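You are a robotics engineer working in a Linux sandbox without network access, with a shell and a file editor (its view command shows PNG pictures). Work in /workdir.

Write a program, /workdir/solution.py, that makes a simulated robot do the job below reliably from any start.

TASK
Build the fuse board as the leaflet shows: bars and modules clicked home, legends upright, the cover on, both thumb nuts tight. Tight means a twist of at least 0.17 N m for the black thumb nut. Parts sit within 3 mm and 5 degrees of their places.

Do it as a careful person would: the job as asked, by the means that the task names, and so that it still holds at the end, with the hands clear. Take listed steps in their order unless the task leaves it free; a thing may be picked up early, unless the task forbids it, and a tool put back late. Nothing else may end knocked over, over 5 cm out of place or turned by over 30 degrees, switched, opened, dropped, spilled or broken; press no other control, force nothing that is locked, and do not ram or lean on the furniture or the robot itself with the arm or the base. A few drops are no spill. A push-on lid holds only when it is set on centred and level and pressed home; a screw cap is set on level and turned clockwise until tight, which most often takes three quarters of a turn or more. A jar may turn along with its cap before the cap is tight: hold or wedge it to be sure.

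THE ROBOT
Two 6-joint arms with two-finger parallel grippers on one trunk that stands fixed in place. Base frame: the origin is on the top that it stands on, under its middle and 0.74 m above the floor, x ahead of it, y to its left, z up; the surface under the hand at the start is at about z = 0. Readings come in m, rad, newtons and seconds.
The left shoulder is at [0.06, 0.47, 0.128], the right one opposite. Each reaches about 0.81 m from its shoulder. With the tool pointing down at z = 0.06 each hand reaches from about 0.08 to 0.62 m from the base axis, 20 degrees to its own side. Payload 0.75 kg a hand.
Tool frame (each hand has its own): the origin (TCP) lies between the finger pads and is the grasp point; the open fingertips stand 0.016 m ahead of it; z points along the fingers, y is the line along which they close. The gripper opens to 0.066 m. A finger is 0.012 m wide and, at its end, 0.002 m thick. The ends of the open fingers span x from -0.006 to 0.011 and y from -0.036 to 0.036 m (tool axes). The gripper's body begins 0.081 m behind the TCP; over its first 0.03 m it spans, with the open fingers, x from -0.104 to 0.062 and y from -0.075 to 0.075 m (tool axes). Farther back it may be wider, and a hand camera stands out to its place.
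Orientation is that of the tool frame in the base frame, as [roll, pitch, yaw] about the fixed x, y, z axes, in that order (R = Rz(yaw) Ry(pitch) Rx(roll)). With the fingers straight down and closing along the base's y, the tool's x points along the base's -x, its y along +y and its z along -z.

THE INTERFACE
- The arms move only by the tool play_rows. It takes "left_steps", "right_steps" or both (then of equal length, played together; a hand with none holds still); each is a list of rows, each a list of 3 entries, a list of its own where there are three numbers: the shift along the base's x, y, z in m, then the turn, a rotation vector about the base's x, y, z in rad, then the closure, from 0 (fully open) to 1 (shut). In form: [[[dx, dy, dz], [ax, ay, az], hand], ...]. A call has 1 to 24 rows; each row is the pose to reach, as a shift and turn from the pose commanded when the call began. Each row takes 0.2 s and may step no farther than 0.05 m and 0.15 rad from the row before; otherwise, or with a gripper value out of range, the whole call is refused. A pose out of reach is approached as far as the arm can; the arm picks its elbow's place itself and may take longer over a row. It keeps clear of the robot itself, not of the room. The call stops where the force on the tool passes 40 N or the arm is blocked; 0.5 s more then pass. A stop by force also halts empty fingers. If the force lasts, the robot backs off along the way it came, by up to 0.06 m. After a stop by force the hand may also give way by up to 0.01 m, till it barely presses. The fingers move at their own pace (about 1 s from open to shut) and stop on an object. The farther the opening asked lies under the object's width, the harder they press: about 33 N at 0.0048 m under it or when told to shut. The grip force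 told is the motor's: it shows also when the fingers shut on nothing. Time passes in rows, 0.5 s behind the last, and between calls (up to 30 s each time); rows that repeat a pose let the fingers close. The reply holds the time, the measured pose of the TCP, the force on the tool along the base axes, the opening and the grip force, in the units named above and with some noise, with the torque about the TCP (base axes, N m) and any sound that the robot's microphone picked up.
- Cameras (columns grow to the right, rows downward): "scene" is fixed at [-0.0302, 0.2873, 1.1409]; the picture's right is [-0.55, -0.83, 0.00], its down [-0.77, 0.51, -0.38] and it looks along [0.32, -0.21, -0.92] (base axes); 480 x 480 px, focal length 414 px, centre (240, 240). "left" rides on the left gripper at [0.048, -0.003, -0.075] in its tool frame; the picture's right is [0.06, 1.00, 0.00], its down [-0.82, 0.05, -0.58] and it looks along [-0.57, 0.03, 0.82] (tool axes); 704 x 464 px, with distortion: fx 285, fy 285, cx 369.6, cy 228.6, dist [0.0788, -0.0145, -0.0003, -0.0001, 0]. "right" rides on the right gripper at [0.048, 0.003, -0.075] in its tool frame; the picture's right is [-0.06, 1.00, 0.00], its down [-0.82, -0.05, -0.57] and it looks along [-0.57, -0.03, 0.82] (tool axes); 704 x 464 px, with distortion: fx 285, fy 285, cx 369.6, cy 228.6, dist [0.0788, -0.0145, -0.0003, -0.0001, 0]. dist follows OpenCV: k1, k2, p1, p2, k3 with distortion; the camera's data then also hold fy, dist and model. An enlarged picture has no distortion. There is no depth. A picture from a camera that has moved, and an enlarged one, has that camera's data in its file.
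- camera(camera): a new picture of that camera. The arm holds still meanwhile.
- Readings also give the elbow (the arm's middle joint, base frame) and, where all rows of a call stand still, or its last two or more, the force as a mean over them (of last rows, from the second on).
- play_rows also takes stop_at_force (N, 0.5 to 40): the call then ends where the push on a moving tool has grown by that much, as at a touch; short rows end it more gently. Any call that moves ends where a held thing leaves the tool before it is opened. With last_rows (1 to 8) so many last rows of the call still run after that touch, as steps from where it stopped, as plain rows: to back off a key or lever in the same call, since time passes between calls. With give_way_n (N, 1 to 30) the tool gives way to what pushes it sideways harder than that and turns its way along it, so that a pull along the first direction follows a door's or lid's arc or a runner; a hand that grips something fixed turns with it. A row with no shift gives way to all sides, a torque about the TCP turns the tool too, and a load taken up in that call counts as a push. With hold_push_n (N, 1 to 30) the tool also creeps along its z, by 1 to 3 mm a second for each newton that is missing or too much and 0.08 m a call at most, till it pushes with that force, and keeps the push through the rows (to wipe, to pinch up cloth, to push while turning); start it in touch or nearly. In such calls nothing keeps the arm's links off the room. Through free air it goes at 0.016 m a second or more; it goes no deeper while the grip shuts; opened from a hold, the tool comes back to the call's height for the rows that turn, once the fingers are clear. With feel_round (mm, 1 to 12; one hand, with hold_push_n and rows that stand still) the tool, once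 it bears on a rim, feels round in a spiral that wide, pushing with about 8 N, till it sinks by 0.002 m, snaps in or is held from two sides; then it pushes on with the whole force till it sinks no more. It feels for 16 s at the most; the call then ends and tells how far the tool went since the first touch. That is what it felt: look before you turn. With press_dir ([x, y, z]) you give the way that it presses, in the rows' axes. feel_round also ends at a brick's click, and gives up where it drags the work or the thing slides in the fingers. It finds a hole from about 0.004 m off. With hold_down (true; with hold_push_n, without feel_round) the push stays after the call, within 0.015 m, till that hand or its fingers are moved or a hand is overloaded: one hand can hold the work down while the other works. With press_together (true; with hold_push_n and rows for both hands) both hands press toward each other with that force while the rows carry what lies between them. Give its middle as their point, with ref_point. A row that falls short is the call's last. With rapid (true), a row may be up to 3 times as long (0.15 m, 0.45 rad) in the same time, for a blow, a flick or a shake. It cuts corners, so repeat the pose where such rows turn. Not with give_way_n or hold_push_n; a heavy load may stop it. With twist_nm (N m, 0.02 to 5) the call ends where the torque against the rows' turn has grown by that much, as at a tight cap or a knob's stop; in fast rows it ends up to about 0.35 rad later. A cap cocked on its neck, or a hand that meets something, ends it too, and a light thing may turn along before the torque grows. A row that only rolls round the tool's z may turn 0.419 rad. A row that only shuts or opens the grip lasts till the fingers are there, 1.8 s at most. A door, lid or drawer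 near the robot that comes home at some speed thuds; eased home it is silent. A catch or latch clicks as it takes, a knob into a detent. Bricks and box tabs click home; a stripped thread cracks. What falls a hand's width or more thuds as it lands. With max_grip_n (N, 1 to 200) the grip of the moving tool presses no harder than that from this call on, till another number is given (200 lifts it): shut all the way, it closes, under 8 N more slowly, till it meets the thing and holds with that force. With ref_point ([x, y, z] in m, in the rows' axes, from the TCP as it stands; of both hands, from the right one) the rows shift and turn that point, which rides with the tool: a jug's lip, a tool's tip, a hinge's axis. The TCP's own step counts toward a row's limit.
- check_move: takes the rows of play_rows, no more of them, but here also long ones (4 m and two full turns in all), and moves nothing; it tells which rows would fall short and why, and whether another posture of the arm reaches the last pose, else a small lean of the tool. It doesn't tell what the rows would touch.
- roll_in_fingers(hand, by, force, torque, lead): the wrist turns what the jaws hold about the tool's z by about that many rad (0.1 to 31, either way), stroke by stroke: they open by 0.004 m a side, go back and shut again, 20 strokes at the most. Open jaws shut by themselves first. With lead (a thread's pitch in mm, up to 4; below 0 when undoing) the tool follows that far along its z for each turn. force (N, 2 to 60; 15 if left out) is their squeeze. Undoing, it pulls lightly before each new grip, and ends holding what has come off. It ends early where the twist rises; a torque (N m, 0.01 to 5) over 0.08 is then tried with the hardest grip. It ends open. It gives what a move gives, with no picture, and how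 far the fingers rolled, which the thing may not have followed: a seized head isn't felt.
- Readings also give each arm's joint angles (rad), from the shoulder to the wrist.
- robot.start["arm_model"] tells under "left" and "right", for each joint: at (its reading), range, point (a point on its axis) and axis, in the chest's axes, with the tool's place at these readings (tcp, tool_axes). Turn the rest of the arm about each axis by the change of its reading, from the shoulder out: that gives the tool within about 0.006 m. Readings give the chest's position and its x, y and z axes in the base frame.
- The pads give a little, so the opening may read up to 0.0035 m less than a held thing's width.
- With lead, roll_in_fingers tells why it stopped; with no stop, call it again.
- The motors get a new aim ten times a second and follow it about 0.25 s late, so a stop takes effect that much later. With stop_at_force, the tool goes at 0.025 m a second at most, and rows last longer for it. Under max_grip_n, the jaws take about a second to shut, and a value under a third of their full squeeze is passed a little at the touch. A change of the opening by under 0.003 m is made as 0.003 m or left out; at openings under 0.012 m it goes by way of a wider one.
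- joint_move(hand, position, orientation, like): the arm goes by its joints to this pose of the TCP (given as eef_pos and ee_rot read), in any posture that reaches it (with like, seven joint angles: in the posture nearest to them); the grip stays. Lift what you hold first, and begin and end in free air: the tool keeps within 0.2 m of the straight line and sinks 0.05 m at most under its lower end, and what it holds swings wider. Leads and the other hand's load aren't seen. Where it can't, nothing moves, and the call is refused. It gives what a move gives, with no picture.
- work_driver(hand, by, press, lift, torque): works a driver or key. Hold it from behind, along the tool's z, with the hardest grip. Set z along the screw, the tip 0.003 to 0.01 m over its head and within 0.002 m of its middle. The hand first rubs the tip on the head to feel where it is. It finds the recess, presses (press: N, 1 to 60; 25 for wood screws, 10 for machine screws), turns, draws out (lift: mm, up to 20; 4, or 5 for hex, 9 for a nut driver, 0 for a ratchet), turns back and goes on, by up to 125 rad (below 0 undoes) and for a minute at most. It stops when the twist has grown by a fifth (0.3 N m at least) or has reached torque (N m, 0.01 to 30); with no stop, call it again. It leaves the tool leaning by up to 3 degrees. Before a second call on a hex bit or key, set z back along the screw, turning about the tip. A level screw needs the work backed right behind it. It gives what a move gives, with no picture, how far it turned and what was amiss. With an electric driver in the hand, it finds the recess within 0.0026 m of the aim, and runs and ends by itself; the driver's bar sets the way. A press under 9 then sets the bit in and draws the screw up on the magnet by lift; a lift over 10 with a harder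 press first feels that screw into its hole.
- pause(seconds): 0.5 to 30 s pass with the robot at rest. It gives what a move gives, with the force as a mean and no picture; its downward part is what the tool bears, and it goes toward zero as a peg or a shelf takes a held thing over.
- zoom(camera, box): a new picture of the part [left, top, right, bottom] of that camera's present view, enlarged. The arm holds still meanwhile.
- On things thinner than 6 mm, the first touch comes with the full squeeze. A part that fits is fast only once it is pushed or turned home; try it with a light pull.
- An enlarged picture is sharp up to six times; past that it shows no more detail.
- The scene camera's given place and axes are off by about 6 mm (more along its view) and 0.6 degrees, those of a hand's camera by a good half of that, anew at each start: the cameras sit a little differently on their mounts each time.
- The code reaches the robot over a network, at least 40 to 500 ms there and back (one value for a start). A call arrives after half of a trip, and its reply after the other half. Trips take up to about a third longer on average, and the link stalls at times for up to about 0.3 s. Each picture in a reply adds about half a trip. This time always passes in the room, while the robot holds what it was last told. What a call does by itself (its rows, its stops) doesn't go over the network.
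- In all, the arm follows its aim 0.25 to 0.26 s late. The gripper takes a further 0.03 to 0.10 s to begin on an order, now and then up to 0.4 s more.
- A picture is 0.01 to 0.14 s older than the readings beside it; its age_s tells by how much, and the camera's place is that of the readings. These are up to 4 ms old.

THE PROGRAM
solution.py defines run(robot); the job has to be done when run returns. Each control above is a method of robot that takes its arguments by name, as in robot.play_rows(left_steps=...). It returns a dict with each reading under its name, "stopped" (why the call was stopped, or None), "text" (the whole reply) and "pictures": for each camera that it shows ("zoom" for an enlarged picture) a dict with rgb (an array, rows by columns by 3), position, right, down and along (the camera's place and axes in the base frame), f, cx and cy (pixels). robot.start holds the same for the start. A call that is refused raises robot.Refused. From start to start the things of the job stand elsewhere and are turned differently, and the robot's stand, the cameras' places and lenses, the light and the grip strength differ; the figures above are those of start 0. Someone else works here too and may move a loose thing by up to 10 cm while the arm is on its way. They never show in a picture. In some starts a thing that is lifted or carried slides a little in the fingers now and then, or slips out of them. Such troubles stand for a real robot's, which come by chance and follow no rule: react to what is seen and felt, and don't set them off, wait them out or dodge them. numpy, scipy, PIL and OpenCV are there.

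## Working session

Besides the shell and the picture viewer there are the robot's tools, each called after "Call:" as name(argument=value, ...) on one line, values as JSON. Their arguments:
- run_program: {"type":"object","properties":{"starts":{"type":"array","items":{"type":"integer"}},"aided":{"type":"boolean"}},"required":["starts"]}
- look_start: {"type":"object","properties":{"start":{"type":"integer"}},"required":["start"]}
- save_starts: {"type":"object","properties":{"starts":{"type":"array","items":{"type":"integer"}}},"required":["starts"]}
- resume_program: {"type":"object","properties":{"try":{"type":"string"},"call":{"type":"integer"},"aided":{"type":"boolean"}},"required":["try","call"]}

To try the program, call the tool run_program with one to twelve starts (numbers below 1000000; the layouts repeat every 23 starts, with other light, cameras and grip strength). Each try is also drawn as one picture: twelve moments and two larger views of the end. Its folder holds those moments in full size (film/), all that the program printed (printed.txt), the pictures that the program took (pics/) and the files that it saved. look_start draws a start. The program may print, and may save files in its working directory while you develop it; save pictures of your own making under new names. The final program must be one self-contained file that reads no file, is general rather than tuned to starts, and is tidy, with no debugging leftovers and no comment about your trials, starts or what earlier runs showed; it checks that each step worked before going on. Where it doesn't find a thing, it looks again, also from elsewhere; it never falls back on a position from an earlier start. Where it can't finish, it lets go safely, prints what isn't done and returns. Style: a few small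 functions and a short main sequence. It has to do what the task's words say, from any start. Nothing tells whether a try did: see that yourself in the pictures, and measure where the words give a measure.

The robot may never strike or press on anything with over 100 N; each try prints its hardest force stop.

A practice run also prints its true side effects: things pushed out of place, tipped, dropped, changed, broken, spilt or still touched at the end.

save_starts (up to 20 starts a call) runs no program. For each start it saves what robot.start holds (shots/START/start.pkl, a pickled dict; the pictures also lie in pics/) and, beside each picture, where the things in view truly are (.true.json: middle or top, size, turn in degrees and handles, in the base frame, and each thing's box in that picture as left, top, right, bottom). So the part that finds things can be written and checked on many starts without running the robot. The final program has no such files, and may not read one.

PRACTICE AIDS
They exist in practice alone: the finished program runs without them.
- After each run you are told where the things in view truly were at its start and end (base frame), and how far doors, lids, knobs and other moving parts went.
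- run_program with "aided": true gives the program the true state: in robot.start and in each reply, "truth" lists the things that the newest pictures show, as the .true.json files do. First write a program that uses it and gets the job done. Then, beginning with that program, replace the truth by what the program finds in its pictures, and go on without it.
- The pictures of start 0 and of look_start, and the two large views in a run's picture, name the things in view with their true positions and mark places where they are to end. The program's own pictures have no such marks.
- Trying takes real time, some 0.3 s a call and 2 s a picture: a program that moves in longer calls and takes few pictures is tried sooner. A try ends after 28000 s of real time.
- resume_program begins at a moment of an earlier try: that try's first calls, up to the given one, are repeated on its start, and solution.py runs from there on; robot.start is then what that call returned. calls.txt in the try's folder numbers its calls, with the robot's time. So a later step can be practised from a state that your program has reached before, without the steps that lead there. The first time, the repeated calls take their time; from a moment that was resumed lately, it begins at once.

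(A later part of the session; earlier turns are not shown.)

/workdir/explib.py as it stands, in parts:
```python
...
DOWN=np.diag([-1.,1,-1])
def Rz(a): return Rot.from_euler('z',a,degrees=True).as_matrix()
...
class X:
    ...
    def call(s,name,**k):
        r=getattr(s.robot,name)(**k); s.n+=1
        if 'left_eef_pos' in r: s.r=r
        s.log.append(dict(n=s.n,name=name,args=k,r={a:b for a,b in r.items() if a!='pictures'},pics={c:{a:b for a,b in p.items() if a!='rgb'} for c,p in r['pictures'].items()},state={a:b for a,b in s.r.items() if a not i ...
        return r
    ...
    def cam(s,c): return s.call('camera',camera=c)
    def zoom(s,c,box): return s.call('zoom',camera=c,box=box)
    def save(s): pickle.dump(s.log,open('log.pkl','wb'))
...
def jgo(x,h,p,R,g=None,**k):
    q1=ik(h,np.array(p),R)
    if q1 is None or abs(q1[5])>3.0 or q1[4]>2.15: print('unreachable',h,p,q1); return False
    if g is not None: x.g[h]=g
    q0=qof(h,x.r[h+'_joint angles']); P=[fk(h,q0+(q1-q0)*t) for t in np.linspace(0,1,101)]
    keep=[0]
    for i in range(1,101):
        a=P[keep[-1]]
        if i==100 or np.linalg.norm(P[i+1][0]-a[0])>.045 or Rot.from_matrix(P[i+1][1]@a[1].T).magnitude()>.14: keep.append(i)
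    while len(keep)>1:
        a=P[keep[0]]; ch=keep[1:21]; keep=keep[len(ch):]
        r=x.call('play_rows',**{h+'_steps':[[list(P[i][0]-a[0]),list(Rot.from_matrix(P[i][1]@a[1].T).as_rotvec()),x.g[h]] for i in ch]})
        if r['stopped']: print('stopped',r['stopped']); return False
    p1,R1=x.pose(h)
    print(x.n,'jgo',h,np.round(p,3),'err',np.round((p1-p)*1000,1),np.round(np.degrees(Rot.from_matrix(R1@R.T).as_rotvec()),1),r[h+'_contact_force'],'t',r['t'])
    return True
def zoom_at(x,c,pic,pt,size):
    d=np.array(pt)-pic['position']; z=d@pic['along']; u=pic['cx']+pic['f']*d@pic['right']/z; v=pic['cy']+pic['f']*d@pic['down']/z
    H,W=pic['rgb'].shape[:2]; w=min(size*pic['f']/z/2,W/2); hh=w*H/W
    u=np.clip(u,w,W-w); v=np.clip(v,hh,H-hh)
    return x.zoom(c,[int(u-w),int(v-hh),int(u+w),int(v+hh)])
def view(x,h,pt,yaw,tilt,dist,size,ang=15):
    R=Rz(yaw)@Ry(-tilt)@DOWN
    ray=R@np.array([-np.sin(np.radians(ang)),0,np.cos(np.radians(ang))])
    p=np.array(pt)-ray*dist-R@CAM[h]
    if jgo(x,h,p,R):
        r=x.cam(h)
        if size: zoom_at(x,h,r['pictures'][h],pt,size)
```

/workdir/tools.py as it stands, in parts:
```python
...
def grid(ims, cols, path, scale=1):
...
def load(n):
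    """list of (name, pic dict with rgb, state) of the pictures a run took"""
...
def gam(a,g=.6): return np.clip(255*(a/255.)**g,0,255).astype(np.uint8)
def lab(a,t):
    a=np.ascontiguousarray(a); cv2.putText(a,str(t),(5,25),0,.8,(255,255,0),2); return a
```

View /workdir/v/a.png

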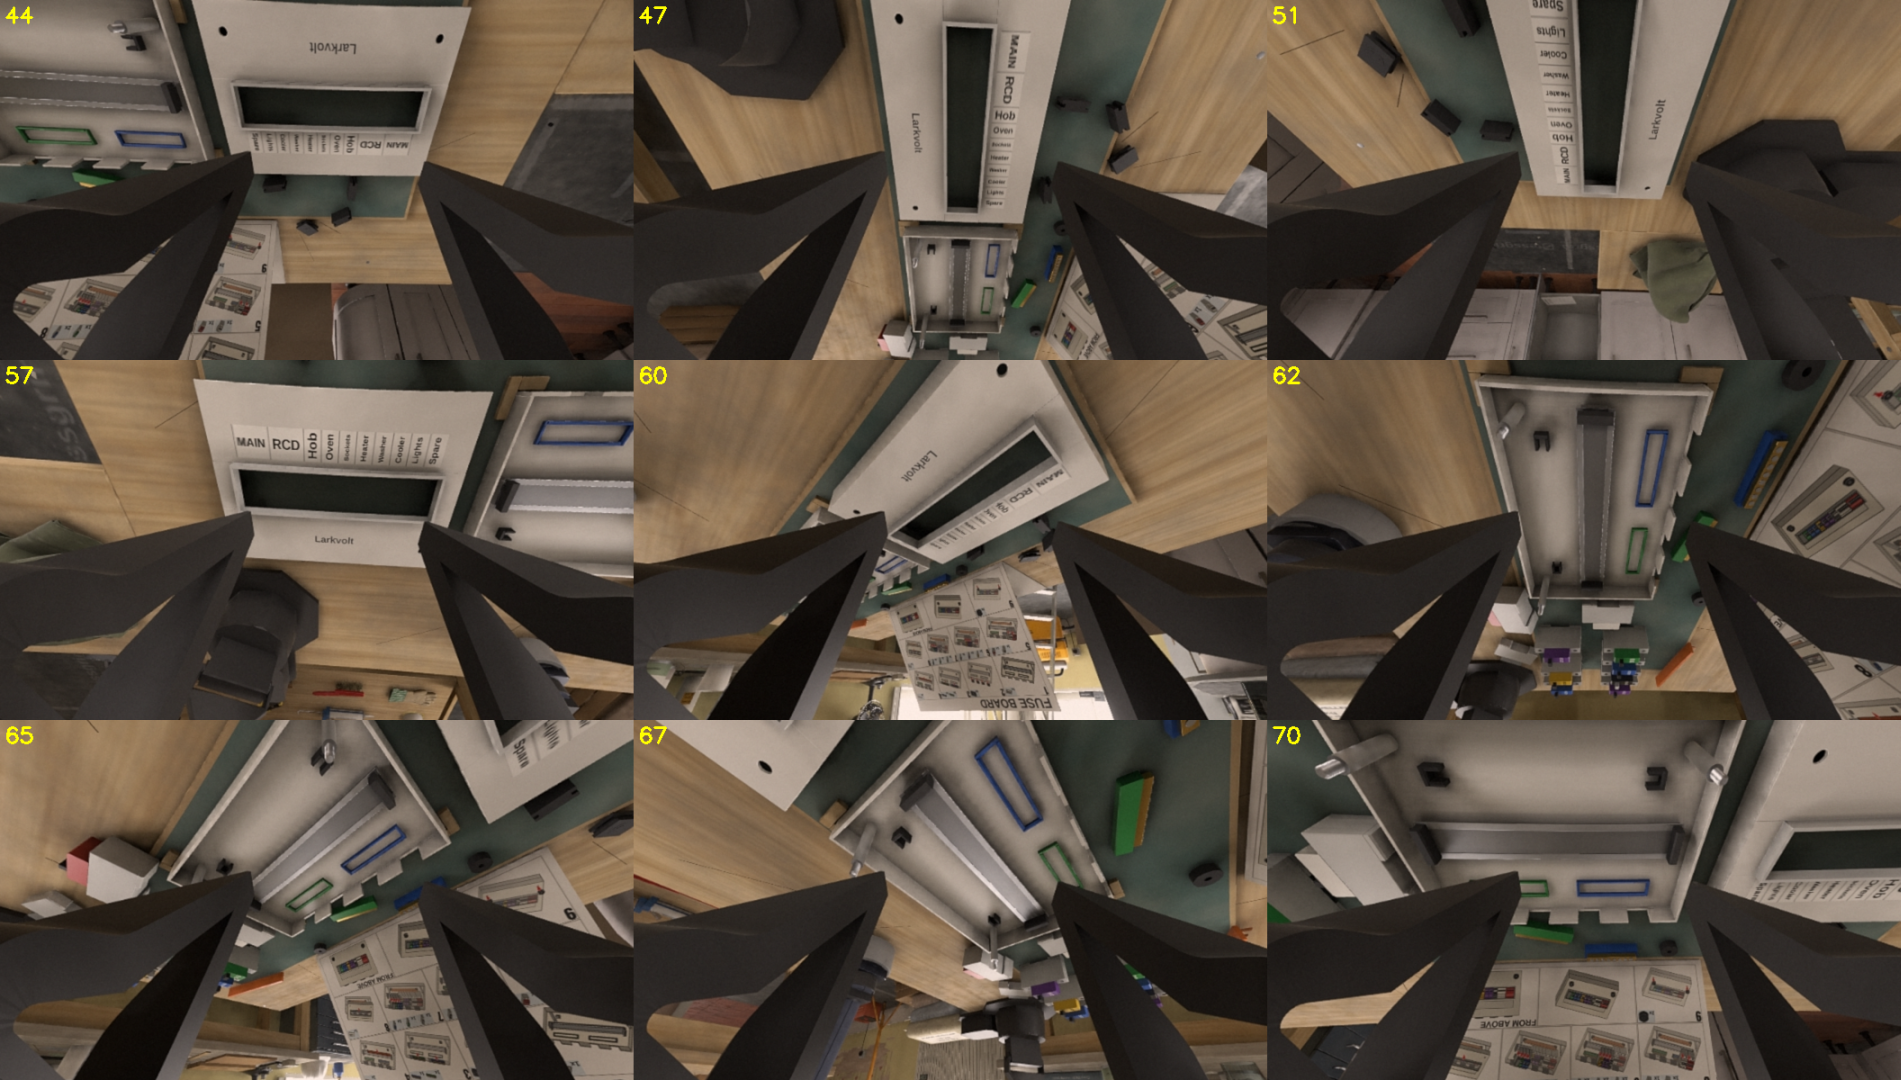

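```bash
mkdir -p /workdir/src; cd /workdir; cat > vis0.py <<'E'
import numpy as np, cv2
from scipy.spatial import ConvexHull
from scipy.spatial.transform import Rotation as Rot
from scipy.ndimage import gaussian_filter1d
MM=1e-3
def pose(p=(0,0,0),R=None):
    T=np.eye(4); T[:3,3]=p
    if R is not None: T[:3,:3]=R
    return T
def inv(T): return pose(-T[:3,:3].T@T[:3,3],T[:3,:3].T)
def app(T,P): return P@T[:3,:3].T+T[:3,3]
def rot(v): return cv2.Rodrigues(np.asarray(v,float))[0]
def rvec(R): return Rot.from_matrix(R[:3,:3]).as_rotvec()
def nudge(T,d): return pose(T[:3,3]+d[:3],rot(d[3:])@T[:3,:3])
def block(x0,x1,y0,y1,z0,z1): return np.array([[x,y,z] for x in(x0,x1) for y in(y0,y1) for z in(z0,z1)],float)
def disc(x,y,r,z0,z1,n=20):
    a=np.arange(n)*2*np.pi/n
    return np.array([[x+r*np.cos(t),y+r*np.sin(t),z] for z in(z0,z1) for t in a])
class Shape:
    def __init__(s,pieces,step=4,topo=None):
        s.verts=[np.asarray(v,float)*MM for v,c in pieces]; s.colours=[c for v,c in pieces]
        planes=[];s.first=[];E=[]
        for k,v in enumerate(s.verts):
            h=ConvexHull(v); eq=h.equations
            s.first.append(sum(map(len,planes))); planes.append(eq[np.unique(np.round(eq,5)+0.0,axis=0,return_index=True)[1]])
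            for i,(tri,nb) in enumerate(zip(h.simplices,h.neighbors)):
                for m,j in enumerate(nb):
                    if j>i and eq[i,:3]@eq[j,:3]<.9999:
                        a,b=np.delete(tri,m); L=np.linalg.norm(v[b]-v[a]); n=max(1,int(round(L/step/MM)))
                        for t in (np.arange(n)+.5)/n:
                            E.append([*(v[a]+(v[b]-v[a])*t),*(v[b]-v[a])/L,*eq[i,:3],*eq[j,:3],k,a,b,t,L/n])
        s.planes=np.vstack(planes); E=np.array(E)
        P,n1,n2,k=E[:,:3],E[:,6:9],E[:,9:12],E[:,12].astype(int)
        a=s.inside(P+(n1*.15-n2*.05)*MM); b=s.inside(P+(n2*.15-n1*.05)*MM)
        col=np.array(s.colours+['']); c=s.inside(P+(n1+n2)*.1*MM)
        flush=((a>=0)!=(b>=0))&(c<0)&(col[np.maximum(a,b)]==col[k])
        E=E[~flush&~((a>=0)&(b>=0))]
        s.E=E; s.P,s.t,s.n1,s.n2,s.k=E[:,:3],E[:,3:6],E[:,6:9],E[:,9:12],E[:,12].astype(int); s.len=E[:,16]
        s.smooth=(s.n1*s.n2).sum(1)>.9
    def inside(s,P):
        d=np.maximum.reduceat(P@s.planes[:,:3].T+s.planes[:,3],s.first,axis=1)
        return np.where(d.min(1)<0,d.argmin(1),-1)
    def cast(s,o,D):
        num=-(s.planes[:,:3]@o+s.planes[:,3]).astype(np.float32); den=(s.planes[:,:3]@D.T).astype(np.float32)
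        den[den==0]=1e-12
        t=num[:,None]/den
        t0=np.maximum.reduceat(np.where(den<0,t,0),s.first); t1=np.minimum.reduceat(np.where(den>0,t,np.inf),s.first)
        t0[t0>=t1]=np.inf
        return t0.min(0),t0.argmin(0)
class View:
    def __init__(s,pic):
        rgb=pic['rgb']; s.f,s.c=pic['f'],np.array([pic['cx'],pic['cy']])-.5
        if 'dist' in pic:
            K=np.array([[s.f,0,s.c[0]],[0,s.f,s.c[1]],[0,0,1]])
            m=cv2.initUndistortRectifyMap(K,np.array(pic['dist']),None,K,rgb.shape[1::-1],cv2.CV_32FC1)
            rgb=cv2.remap(rgb,*m,cv2.INTER_CUBIC,borderMode=cv2.BORDER_REPLICATE)
            s.ok=cv2.remap(np.ones(rgb.shape[:2],np.uint8),*m,cv2.INTER_NEAREST)
        else: s.ok=np.ones(rgb.shape[:2],np.uint8)
        s.rgb=rgb; s.img=np.log(cv2.GaussianBlur(rgb.astype(np.float32),(0,0),.6)+20)
        U,_,Vt=np.linalg.svd(np.array([pic['right'],pic['down'],pic['along']]).T)
        s.T=pose(pic['position'],U@Vt); s.T0=s.T.copy()
    def px(s,C): return C[...,:2]/np.maximum(C[...,2:],1e-3)*s.f+s.c
    def project(s,P): return s.px(app(inv(s.T),P))
    def ray(s,uv): return np.c_[(np.atleast_2d(uv)-s.c)/s.f,np.ones(len(np.atleast_2d(uv)))]@s.T[:3,:3].T
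    def onz(s,uv,z): D=s.ray(uv); return s.T[:3,3]+D*((z-s.T[2,3])/D[:,2:])
    def usable(s,uv):
        H,W=s.ok.shape; u=np.round(uv).astype(int)
        return (u[:,0]>2)&(u[:,0]<W-3)&(u[:,1]>2)&(u[:,1]<H-3)&(s.ok[u[:,1].clip(0,H-1),u[:,0].clip(0,W-1)]>0)
def visible(v,sh,T,others=()):
    o=app(inv(T),v.T[:3,3]); D=sh.P-o
    f1,f2=(sh.n1*D).sum(1)<0,(sh.n2*D).sum(1)<0
    C=app(inv(v.T)@T,sh.P)
    i=np.flatnonzero(np.where(sh.smooth,f1!=f2,f1|f2)&(C[:,2]>.02)&v.usable(v.px(C)))
    for s2,T2 in ((sh,T),*others):
        if not len(i): break
        M=inv(T2)@T
        i=i[(1-s2.cast(app(M,o),D[i]@M[:3,:3].T)[0])*np.linalg.norm(D[i],axis=1)<.5*MM]
    return i
def trace(v,sh,T,i):
    M=inv(v.T)@T; C=app(M,sh.P[i]); uv=v.px(C); t=v.px(C+sh.t[i]@M[:3,:3].T*MM)-uv
    l=np.linalg.norm(t,axis=1,keepdims=True)+1e-9; t/=l
    return C,uv,np.c_[-t[:,1],t[:,0]],l[:,0]*sh.len[i]/MM
def profiles(v,uv,n,L,reach,h=.5):
    k=np.arange(-int(reach/h)-2,int(reach/h)+3)*h; t=np.c_[n[:,1],-n[:,0]]*np.minimum(L,12)[:,None]
    S=0
    for a in(-.33,0,.33):
        G=((uv+a*t)[:,None]+n[:,None]*k[:,None]).astype(np.float32)
        S=S+cv2.remap(v.img,G[...,0],G[...,1],cv2.INTER_LINEAR,borderMode=cv2.BORDER_REPLICATE)/3
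    g=np.linalg.norm(S[:,2:]-S[:,:-2],axis=2)/(2*h)
    return k[1:-1],g
def match(v,uv,n,L,reach):
    k,g=profiles(v,uv,n,L,reach); a,b,c=g[:,:-2],g[:,1:-1],g[:,2:]; k=k[1:-1]
    peak=(b>=a)&(b>c)
    st=b**2/(b**2+.06**2)
    w=np.where(peak,st*np.exp(-.5*(k/(.6*reach))**2),0); j=w.argmax(1); r=np.arange(len(j))
    a,b,c=a[r,j],b[r,j],c[r,j]
    off=k[j]+.25*np.clip((a-c)/np.minimum(a-2*b+c,-1e-6),-1,1)
    return off,np.where(w[r,j]>0,st[r,j],0)
def fit_cam(v,items,reaches=(12,8,6,4,3,2,2),occl=()):
    for it,reach in enumerate(reaches):
        if it in(0,3): idx=[visible(v,sh,T,[o for o in list(items)+list(occl) if o[0] is not sh or o[1] is not T]) for sh,T in items]
        C,uv,n,L=[np.concatenate(a) for a in zip(*[trace(v,sh,T,i) for (sh,T),i in zip(items,idx)])]
        off,w=match(v,uv,n,L,reach); w=w*np.minimum(L/6,1)
        g=np.c_[n,-(n*C[:,:2]).sum(1)/C[:,2]]*v.f/C[:,2:]
        J=-np.c_[g,np.cross(C,g)]; d=np.zeros(6)
        for _ in range(5):
            r=off-J@d; W=w/(1+(r/(reach*.25))**2)**2
            d=np.linalg.solve(J.T@(J*W[:,None])+np.diag([1e4]*3+[1e3]*3),J.T@(W*off))
        v.T=v.T@pose(d[:3],rot(d[3:]))
    r=off-J@d
    return (w*np.exp(-.5*(r/.7)**2)).sum()/max(np.minimum(L/6,1).sum(),1),np.sqrt((W*r*r).sum()/W.sum())
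def coarse(v,items,span=40,top=4):
    C,uv,n,L=[np.concatenate(a) for a in zip(*[trace(v,sh,T,visible(v,sh,T)) for sh,T in items])]
    sc=v.f/285; im=cv2.GaussianBlur(v.img,(0,0),sc*.8)
    gx,gy=cv2.Sobel(im,-1,1,0)/8*sc,cv2.Sobel(im,-1,0,1)/8*sc
    maps=[]
    for a in np.arange(8)*np.pi/8:
        p=np.linalg.norm(gx*np.cos(a)+gy*np.sin(a),axis=2); q=np.linalg.norm(-gx*np.sin(a)+gy*np.cos(a),axis=2)
        e=np.maximum(p-1.5*q,0)*v.ok; e=e/(e+.04)
        maps.append(cv2.GaussianBlur(e,(0,0),2*sc)-cv2.GaussianBlur(e,(0,0),8*sc))
    maps=np.array(maps); o=np.round(np.arctan2(n[:,1],n[:,0])/np.pi*8).astype(int)%8
    sel=slice(None,None,max(1,len(C)//300)); C=C[sel];o=o[sel];w=np.minimum(L,12)[sel]
    a=np.arange(-span,span+1,3)/285; cen=C.mean(0); cen/=np.linalg.norm(cen); e1=np.cross(cen,[0,1,0]);e1/=np.linalg.norm(e1); e2=np.cross(cen,e1)
    G=Rot.from_rotvec([e1*x+e2*y+cen*z for x in a for y in a for z in np.radians([-6,-4,-2,0,2,4,6])])
    u=np.round(v.px(np.einsum('gij,nj->gni',G.as_matrix().astype(np.float32),C.astype(np.float32)))).astype(int)
    H,W=v.ok.shape; ins=(u[...,0]>=0)&(u[...,0]<W)&(u[...,1]>=0)&(u[...,1]<H)
    S=(maps[o,u[...,1].clip(0,H-1),u[...,0].clip(0,W-1)]*ins)@w
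    out=[];rv=G.as_rotvec()
    for _ in range(top):
        j=S.argmax(); out.append(v.T@pose(R=G[j].as_matrix().T)); S[np.linalg.norm(rv-rv[j],axis=1)<.036]=-1e9
    return out
def draw(v,items,scale=2,g=.7,crop=None,occl=()):
    a=cv2.resize(np.clip(255*(v.rgb/255.)**g,0,255).astype(np.uint8),None,fx=scale,fy=scale,interpolation=cv2.INTER_CUBIC)
    for sh,T in items:
        C,uv,n,L=trace(v,sh,T,visible(v,sh,T,[o for o in list(items)+list(occl) if o[0] is not sh or o[1] is not T]))
        t=np.c_[n[:,1],-n[:,0]]*L[:,None]*.25
        for p,q in zip(uv-t,uv+t): cv2.line(a,tuple(np.int32(((p+.5)*scale-.5)*16)),tuple(np.int32(((q+.5)*scale-.5)*16)),(255,0,255),1,cv2.LINE_AA,4)
    if crop: a=a[int(crop[1]*scale):int(crop[3]*scale),int(crop[0]*scale):int(crop[2]*scale)]
    return np.ascontiguousarray(a)
def ortho(v,T,z,xr,yr,s=4,gridmm=10):
    X,Y=np.meshgrid(np.arange(xr[0],xr[1],1/s),np.arange(yr[1],yr[0],-1/s))
    uv=v.project(app(T,np.dstack([X,Y,X*0+z])*MM)).astype(np.float32)
    a=cv2.remap(np.clip(255*(v.rgb/255.)**.7,0,255).astype(np.uint8),uv[...,0],uv[...,1],cv2.INTER_CUBIC)
    for x in range(int(np.ceil(xr[0]/gridmm))*gridmm,int(xr[1]),gridmm):
        a[::6,int((x-xr[0])*s)]=(255,0,0)
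        if x%(2*gridmm)==0: cv2.putText(a,str(x),(int((x-xr[0])*s)+1,12),0,.4,(255,255,0),1)
    for y in range(int(np.ceil(yr[0]/gridmm+1e-9))*gridmm,int(yr[1]),gridmm):
        a[min(int((yr[1]-y)*s),len(a)-1),::6]=(255,0,0)
        if y%(2*gridmm)==0: cv2.putText(a,str(y),(1,int((yr[1]-y)*s)-1),0,.4,(255,255,0),1)
    return a
def yawpose(p,a): return pose(p,rot([0,0,np.radians(a)]))
E
cat > t1.py <<'E'
from tools import *; from vis0 import *
v=View(load(4)[0])
obj=np.array([[135,-95,30],[-135,-95,30],[-135,95,30]])*MM
B=yawpose([.305,.045,.009],-90)
box=Shape([(block(-135,135,-95,-92,0,30),'w'),(block(-135,-132,-92,95,0,30),'w'),(block(132,135,-92,95,0,30),'w'),(block(-132,132,92,95,0,30),'w')])
best=[]
for T in coarse(v,[(box,B)]):
    v.T=T; s=fit_cam(v,[(box,B)]); best.append((s,v.T)); print(s,np.round((v.T-v.T0)[:3,3]*1000,1),np.degrees(rvec(v.T@inv(v.T0))))
v.T=max(best,key=lambda a:a[0])[1]
Image.fromarray(draw(v,[(box,B)],3,crop=(150,30,570,300))).save('v/a.png')
Image.fromarray(ortho(v,B,3,(-150,150),(-110,110))).save('v/b.png')
E
python3 t1.py
```

```text
(np.float64(0.5911579754241761), np.float64(0.23189137836059487)) [-3.2  2.4 -5.9] [ 0.6449317  -1.38838824  1.53982904]
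(np.float64(0.591571982988018), np.float64(0.2292327603732922)) [-3.4  4.  -6.1] [ 0.35877894 -1.44186088  1.49246257]
(np.float64(0.5171601174538201), np.float64(0.2332877960690835)) [-2.5 -5.6 -8.2] [-1.07894142 -1.30388618  1.25630065]
(np.float64(0.32457344412341155), np.float64(0.29729452949991325)) [7.7 2.3 3.3] [ 1.77416444 -4.10416849  2.5339969 ]
```

View /workdir/v/a.png

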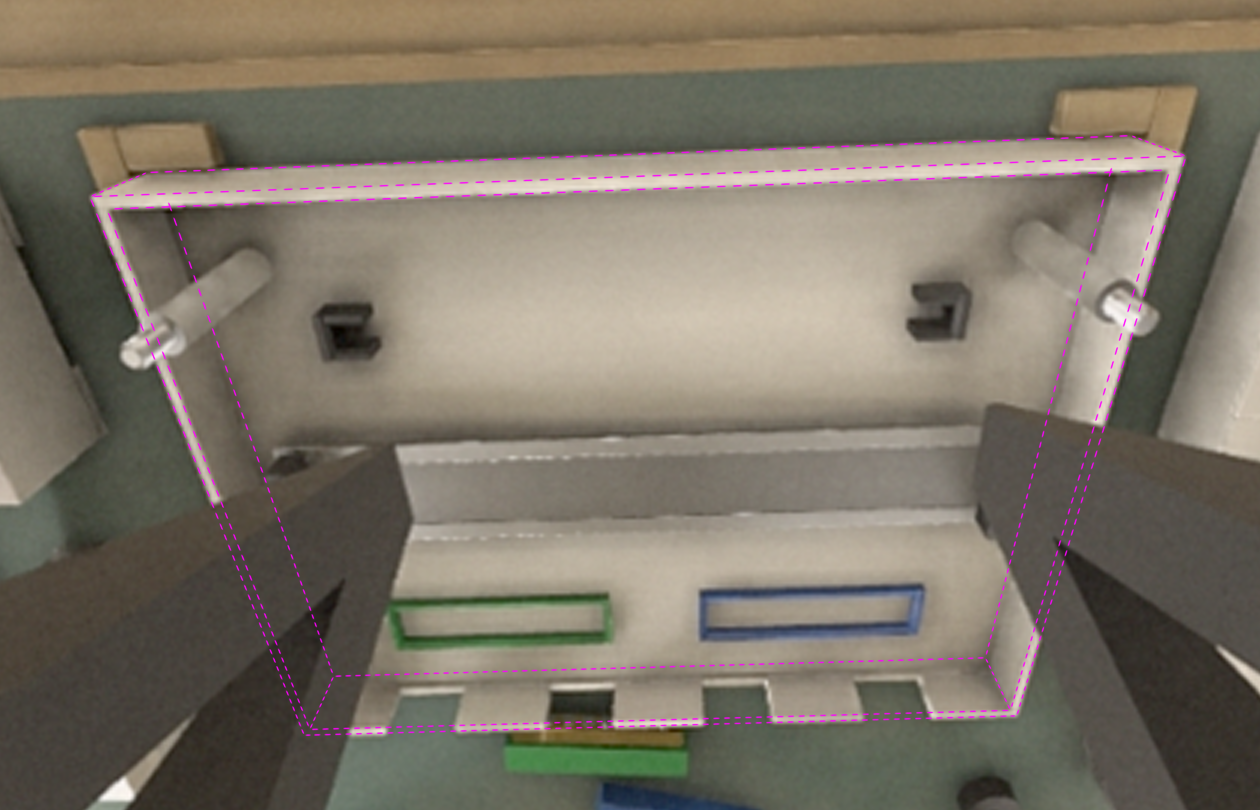

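View /workdir/v/b.png

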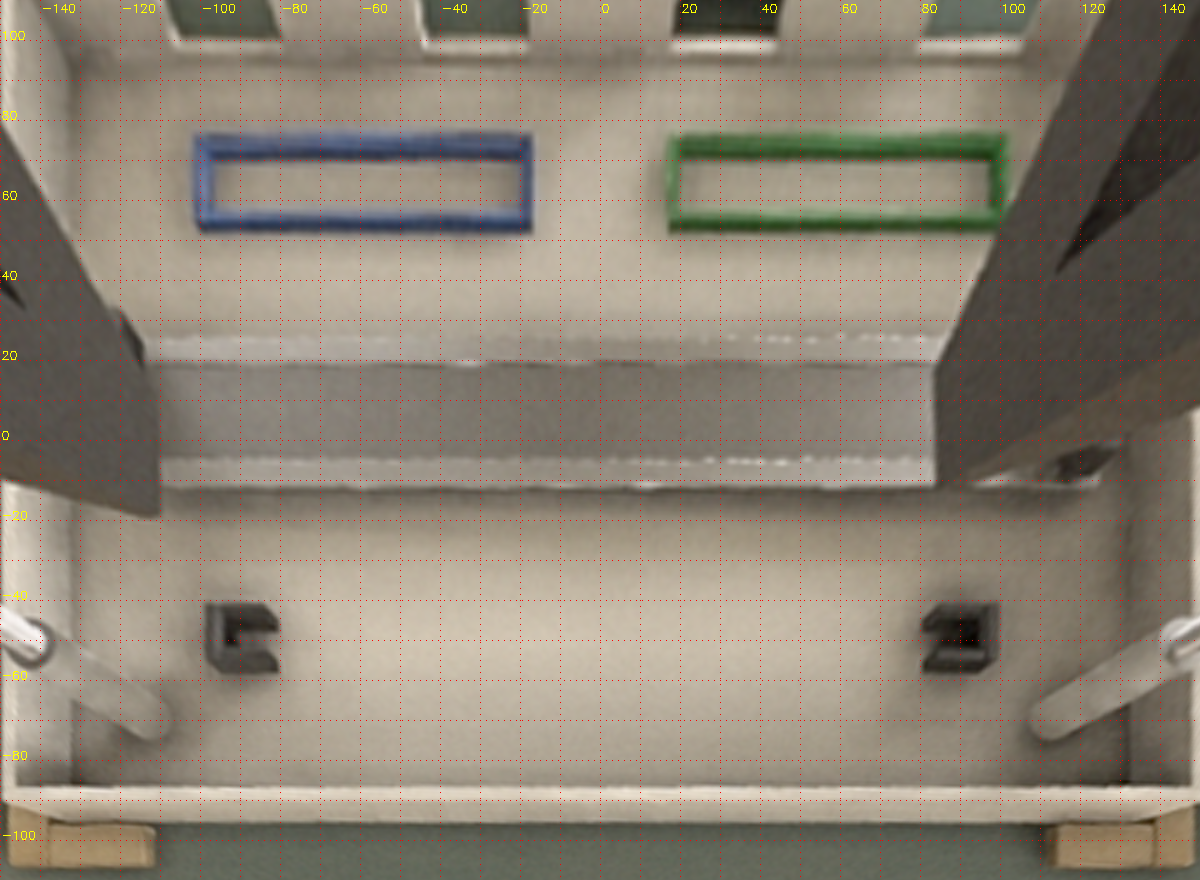

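```bash
cd /workdir; cat > exp.py <<'E'
def run(robot):
    x=X(robot); t0=time.time()
    try:
        jgo(x,'left',[.3,.2,.25],DOWN)
        jgo(x,'left',[.3,.15,.22],DOWN)
        view(x,'right',[.3,.15,.27],90,72,.3,.3)
        for yaw in (-45,-90,-135,-180):
            jgo(x,'left',[.3,.15,.22],Rz(yaw)@DOWN)
            r=x.cam('right'); zoom_at(x,'right',r['pictures']['right'],[.3,.15,.27],.3)
            if yaw in(-90,-180): zoom_at(x,'right',r['pictures']['right'],[.3,.15,.24],.14)
        jgo(x,'right',[.3,-.25,.25],DOWN)
        jgo(x,'left',[.3,.36,.12],Rz(-90)@DOWN)
        jgo(x,'left',[.28,.36,.10],Rz(-0)@DOWN)
        for g in (0,.2,.4,.6,.8,1):
            x.call('play_rows',left_steps=[[[0,0,0],[0,0,0],g]]*2)
            r=x.cam('left'); print(g,r['left_grip_width'],r['left_grasp_force']); x.zoom('left',[250,110,490,268])
        jgo(x,'left',[.28,.3,.2],DOWN,g=0)
        # leaflet and nut
        view(x,'left',[.53,-.04,.06],-30,45,.28,.16)
        view(x,'left',[.475,.17,.015],-40,25,.19,.07)
        view(x,'left',[.475,.17,.015],-70,50,.22,.07)
        # box details
        for pt,yaw,tilt,d,sz in (([.39,.105,.02],-20,30,.22,.16),([.39,.105,.02],-100,45,.24,.16),([.39,.105,.02],-150,20,.22,.14),([.37,.105,.02],-90,-10,.2,.14),
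               ([.25,.14,.04],-20,35,.24,.16),([.25,.14,.04],-90,45,.26,.16),([.25,.14,.02],-150,15,.24,.12),([.25,.135,.02],-60,-10,.2,.08),
               ([.305,.15,.02],0,30,.22,.12),([.305,.15,.02],-140,20,.22,.12),([.305,.15,.02],60,5,.22,.12)):
            view(x,'left',pt,yaw,tilt,d,sz)
        jgo(x,'left',[.3,.45,.25],DOWN)
        for pt,yaw,tilt,d,sz in (([.39,-.015,.02],30,30,.24,.16),([.39,-.015,.02],110,35,.26,.16),([.25,-.05,.04],20,30,.26,.16),([.25,-.05,.02],120,15,.26,.14),([.305,-.06,.02],0,25,.24,.12),
               ([.17,-.3,.01],0,10,.24,.16),([.17,-.3,.01],90,30,.24,.16),([.17,-.3,.01],170,10,.24,.16),([.40,-.413,.02],90,20,.3,.26),([.40,-.413,.02],-20,30,.3,.26),([.40,-.413,.02],-90,20,.3,.26)):
            view(x,'right',pt,yaw,tilt,d,sz)
    finally:
        x.save(); print(time.time()-t0)
E
cat explib.py exp.py > solution.py
```

```text
(no output)
```

Call:
run_program(starts=[13])

```text
start 13: the program crashed; ended at 29 s after 24 calls; force stops 0; side effects: none; picture: runs/006_start13/film.png
truly, at the start (base frame, m): slide-in grommet middle [0.435, 0.395, 0.021], turned 147.0 degrees; slide-in grommet middle [0.432, 0.442, 0.021], turned -9.0 degrees; slide-in grommet middle [0.522, 0.34, 0.019], turned 149.0 degrees; slide-in grommet middle [0.448, 0.231, 0.021], turned 23.0 degrees; orange busbar middle [0.402, -0.413, 0.021], turned 174.0 degrees; fuse board cover middle [0.305, 0.345, 0.033], turned -90.0 degrees; blue neutral bar middle [0.485, 0.046, 0.016], turned 73.0 degrees; green earth bar middle [0.432, 0.013, 0.016], turned -95.0 degrees; red main switch middle [0.245, -0.155, 0.047], turned -90.0 degrees; white trip switch middle [0.37, -0.155, 0.047], turned -90.0 degrees; black breaker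 middle [0.37, -0.318, 0.047], turned -90.0 degrees; purple breaker middle [0.245, -0.22, 0.047], turned -90.0 degrees; purple breaker middle [0.37, -0.367, 0.047], turned -90.0 degrees; yellow breaker middle [0.245, -0.318, 0.047], turned -90.0 degrees; blue breaker middle [0.37, -0.269, 0.047], turned -90.0 degrees; blue breaker middle [0.245, -0.367, 0.047], turned -90.0 degrees
truly, at the end (base frame, m): slide-in grommet middle [0.435, 0.395, 0.021], turned 147.0 degrees; slide-in grommet middle [0.432, 0.442, 0.021], turned -9.0 degrees; slide-in grommet middle [0.522, 0.34, 0.019], turned 149.0 degrees; orange busbar middle [0.402, -0.413, 0.021], turned 174.0 degrees; fuse board cover middle [0.305, 0.345, 0.033], turned -90.0 degrees; blue neutral bar middle [0.485, 0.046, 0.016], turned 73.0 degrees; green earth bar middle [0.432, 0.013, 0.016], turned -95.0 degrees; red main switch middle [0.245, -0.155, 0.047], turned -90.0 degrees; white trip switch middle [0.37, -0.155, 0.047], turned -90.0 degrees; black breaker middle [0.37, -0.318, 0.047], turned -90.0 degrees; purple breaker middle [0.245, -0.22, 0.047], turned -90.0 degrees; purple breaker middle [0.37, -0.367, 0.047], turned -90.0 degrees; yellow breaker middle [0.245, -0.318, 0.047], turned -90.0 degrees; blue breaker middle [0.37, -0.269, 0.047], turned -90.0 degrees; blue breaker middle [0.245, -0.367, 0.047], turned -90.0 degrees; green breaker middle [0.37, -0.22, 0.047], turned -90.0 degrees
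1 jgo left [0.3  0.2  0.25] err [ 1.2 -1.6  1.3] [0.  0.6 0.1] [4.0, -4.7, 2.3] t 1.6
2 jgo left [0.3  0.15 0.22] err [-2.8  5.8  2.7] [-0.1 -0.2  0. ] [-3.5, 4.8, -2.3] t 2.7
3 jgo right [ 0.303 -0.063  0.308] err [ 2.1  1.1 -7. ] [-0.5  1.2  0.7] [4.7, 2.5, 1.0] t 6.9
6 jgo left [0.3  0.15 0.22] err [-0.9  0.1 -2. ] [-0.3  0.4  0.6] [-3.8, 4.7, -2.4] t 9.2
9 jgo left [0.3  0.15 0.22] err [ 0.  -1.6  0. ] [-0.3  0.7 -0.2] [-3.2, 4.3, -3.3] t 11.5
13 jgo left [0.3  0.15 0.22] err [ 0.5 -1.3  0.8] [-0.1  0.8 -0. ] [-2.8, 4.3, -1.8] t 14.0
16 jgo left [0.3  0.15 0.22] err [ 0.7 -1.2  0.7] [-0.1  0.8  0.1] [2.1, -2.6, 1.5] t 16.2
20 jgo right [ 0.3  -0.25  0.25] err [-2.1 -0.5  1.9] [-1.4 -0.   1. ] [1.1, 0.8, -2.9] t 20.9
21 jgo left [0.3  0.36 0.12] err [0.3 1.8 1.8] [ 1.3  0.3 -0.7] [3.7, -2.5, 0.0] t 24.1
22 jgo left [0.28 0.36 0.1 ] err [ 0.5 -0.3  0.7] [1.7 0.3 0.3] [3.7, -1.8, 0.4] t 27.4
24.180181980133057
Traceback (most recent call last):
  File "solution.py", line 98, in run
    r=x.cam('left'); print(g,r['left_grip_width'],r['left_grasp_force']); x.zoom('left',[250,110,490,268])
                             ~^^^^^^^^^^^^^^^^^^^
KeyError: 'left_grip_width'
```

```bash
cd /workdir; grep -v jgo runs/006*/printed.txt; python3 -c "
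from tools import *
D=load(6); Z=[d for d in D if d['kind']=='zoom']
print([d['id'] for d in Z])
grid([lab(gam(d['rgb']),d['id']) for d in [Z[0],Z[2],Z[3],Z[5],Z[6],D[15]]]+[lab(gam(d['rgb']),d['id']) for d in [Z[7],Z[9],Z[12]]],3,'v/a.png',.9)
grid([lab(gam(d['rgb']),d['id']) for d in [Z[i] for i in (13,14,15,16,18,23,25,32,34)]],3,'v/b.png',.9)
"
```

```text
24.180181980133057
Traceback (most recent call last):
  File "solution.py", line 98, in run
    r=x.cam('left'); print(g,r['left_grip_width'],r['left_grasp_force']); x.zoom('left',[250,110,490,268])
                             ~^^^^^^^^^^^^^^^^^^^
KeyError: 'left_grip_width'
[6, 9, 12, 13, 17, 20, 21]Traceback (most recent call last):
  File "<string>", line 5, in <module>
    grid([lab(gam(d['rgb']),d['id']) for d in [Z[0],Z[2],Z[3],Z[5],Z[6],D[15]]]+[lab(gam(d['rgb']),d['id']) for d in [Z[7],Z[9],Z[12]]],3,'v/a.png',.9)
                                                                        ~^^^^
IndexError: list index out of range
```

View /workdir/v/a.png

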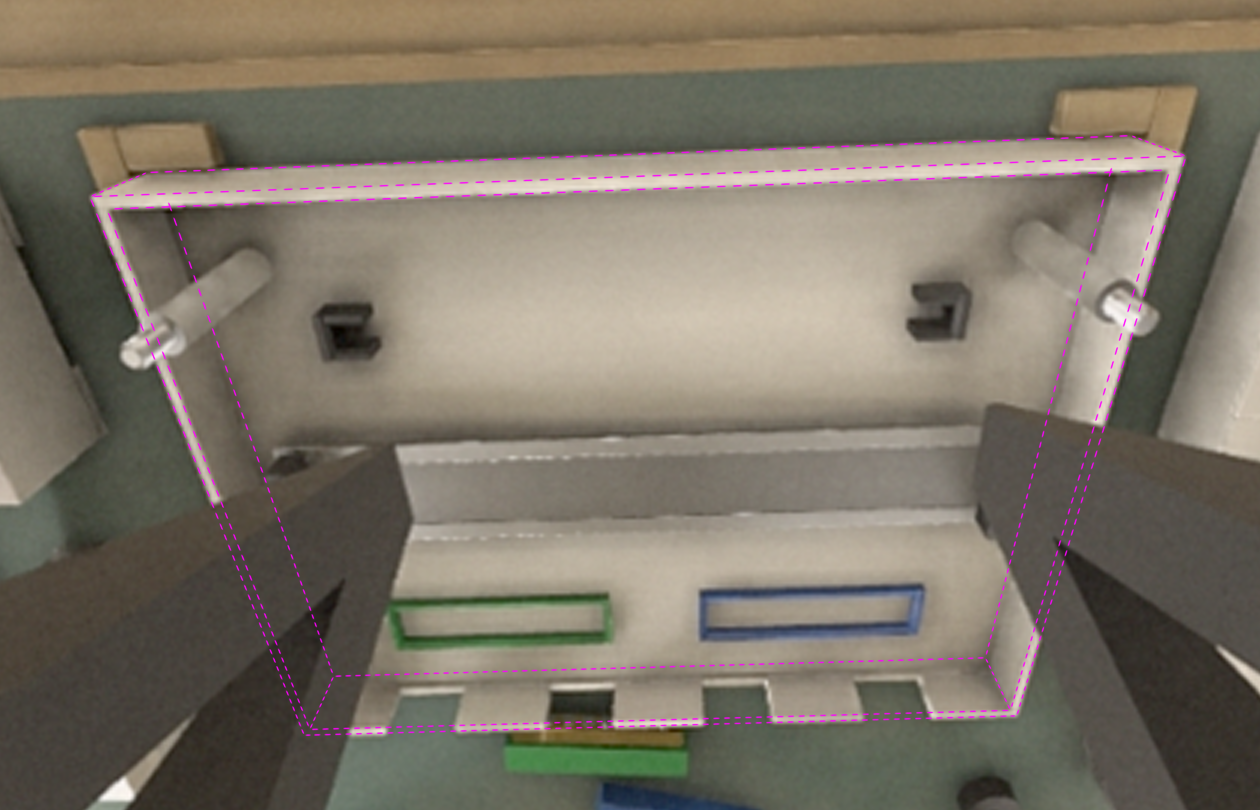

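View /workdir/v/b.png

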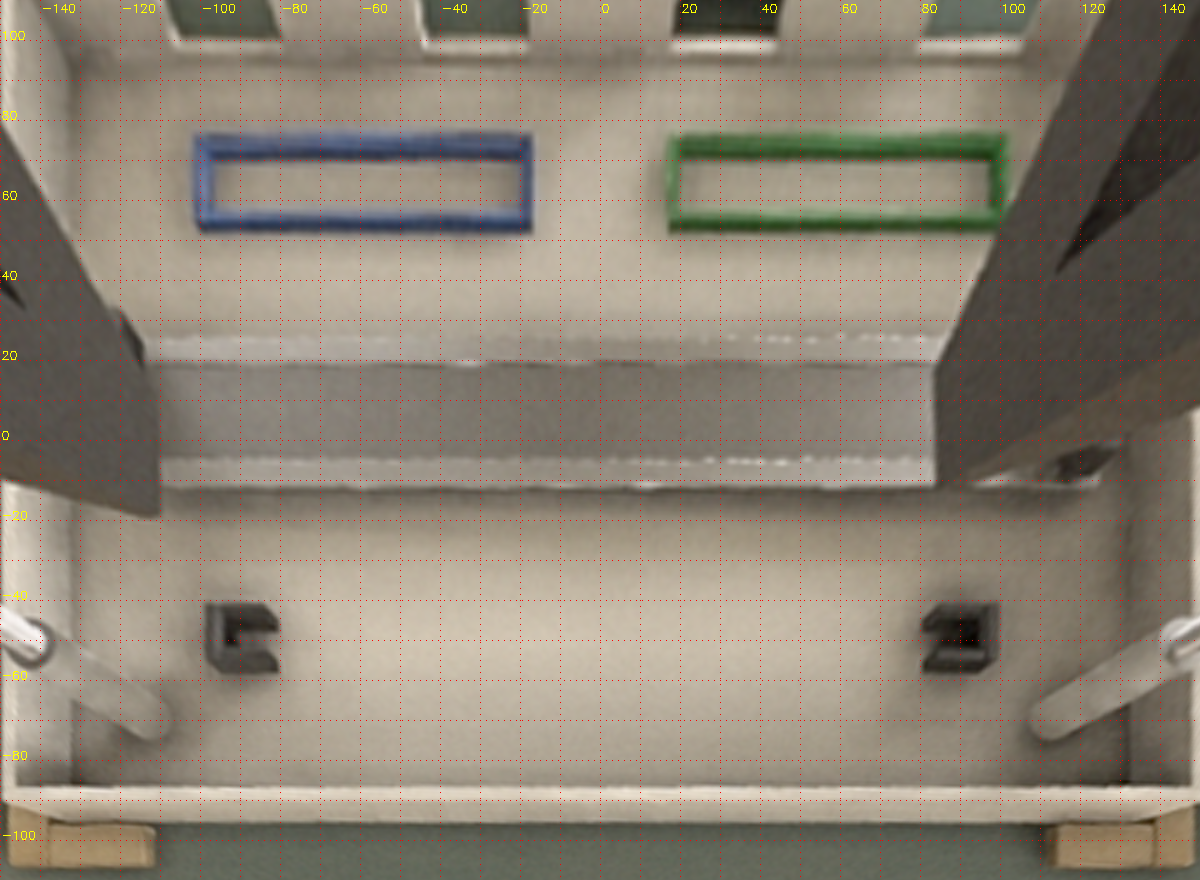

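```bash
cd /workdir; sed -i "s/print(g,r\['left_grip_width'\],r\['left_grasp_force'\])/print(g,x.r['left_grip_width'],x.r['left_grasp_force'],r.keys())/" exp.py; sed -i "s/^    print(x.n,'jgo'/    0 and print(x.n,'jgo'/" explib.py; cat explib.py exp.py > solution.py
```

```text
(no output)
```

Call:
run_program(starts=[13])

```text
start 13: the program ran to its end; ended at 132 s after 119 calls; force stops 0; side effects: none; picture: runs/007_start13/film.png
truly, at the start (base frame, m): slide-in grommet middle [0.435, 0.395, 0.021], turned 147.0 degrees; slide-in grommet middle [0.432, 0.442, 0.021], turned -9.0 degrees; slide-in grommet middle [0.522, 0.34, 0.019], turned 149.0 degrees; slide-in grommet middle [0.448, 0.231, 0.021], turned 23.0 degrees; orange busbar middle [0.402, -0.413, 0.021], turned 174.0 degrees; fuse board cover middle [0.305, 0.345, 0.033], turned -90.0 degrees; blue neutral bar middle [0.485, 0.046, 0.016], turned 73.0 degrees; green earth bar middle [0.432, 0.013, 0.016], turned -95.0 degrees; red main switch middle [0.245, -0.155, 0.047], turned -90.0 degrees; white trip switch middle [0.37, -0.155, 0.047], turned -90.0 degrees; black breaker middle [0.37, -0.318, 0.047], turned -90.0 degrees; purple breaker middle [0.245, -0.22, 0.047], turned -90.0 degrees; purple breaker middle [0.37, -0.367, 0.047], turned -90.0 degrees; yellow breaker middle [0.245, -0.318, 0.047], turned -90.0 degrees; blue breaker middle [0.37, -0.269, 0.047], turned -90.0 degrees; blue breaker middle [0.245, -0.367, 0.047], turned -90.0 degrees
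truly, at the end (base frame, m): slide-in grommet middle [0.435, 0.395, 0.021], turned 147.0 degrees; slide-in grommet middle [0.432, 0.442, 0.021], turned -9.0 degrees; slide-in grommet middle [0.522, 0.34, 0.019], turned 149.0 degrees; slide-in grommet middle [0.448, 0.231, 0.021], turned 23.0 degrees; orange busbar middle [0.402, -0.413, 0.021], turned 174.0 degrees; fuse board cover middle [0.305, 0.345, 0.033], turned -90.0 degrees; blue neutral bar middle [0.485, 0.046, 0.016], turned 73.0 degrees; green earth bar middle [0.432, 0.013, 0.016], turned -95.0 degrees; red main switch middle [0.245, -0.155, 0.047], turned -90.0 degrees; white trip switch middle [0.37, -0.155, 0.047], turned -90.0 degrees; black breaker middle [0.37, -0.318, 0.047], turned -90.0 degrees; purple breaker middle [0.245, -0.22, 0.047], turned -90.0 degrees; purple breaker middle [0.37, -0.367, 0.047], turned -90.0 degrees; yellow breaker middle [0.245, -0.318, 0.047], turned -90.0 degrees; blue breaker middle [0.37, -0.269, 0.047], turned -90.0 degrees; blue breaker middle [0.245, -0.367, 0.047], turned -90.0 degrees
0 0.066 0.0 dict_keys(['stopped', 'text', 'taken', 'pictures'])
0.2 0.053 0.1 dict_keys(['stopped', 'text', 'taken', 'pictures'])
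0.4 0.04 0.1 dict_keys(['stopped', 'text', 'taken', 'pictures'])
0.6 0.026 0.1 dict_keys(['stopped', 'text', 'taken', 'pictures'])
0.8 0.013 0.1 dict_keys(['stopped', 'text', 'taken', 'pictures'])
1 0.0 26.0 dict_keys(['stopped', 'text', 'taken', 'pictures'])
124.55425214767456
```

```bash
cd /workdir; python3 -c "
from tools import *
D=load(7); Z=[d for d in D if d['kind']=='zoom']
print([d['id'] for d in Z])
grid([lab(gam(d['rgb']),d['id']) for d in [Z[0],Z[2],Z[3],Z[5],Z[6],D[15]]]+[lab(gam(d['rgb']),d['id']) for d in [Z[7],Z[9],Z[12]]],3,'v/a.png',.9)
grid([lab(gam(d['rgb']),d['id']) for d in [Z[i] for i in (13,14,15,16,18,23,25,32,34)]],3,'v/b.png',.9)
"
```

```text
[6, 9, 12, 13, 17, 20, 21, 29, 32, 35, 39, 42, 45, 50, 53, 57, 60, 64, 67, 71, 74, 78, 81, 85, 88, 93, 98, 103, 107, 110, 114, 117, 121, 124, 128, 131, 135, 138]
```

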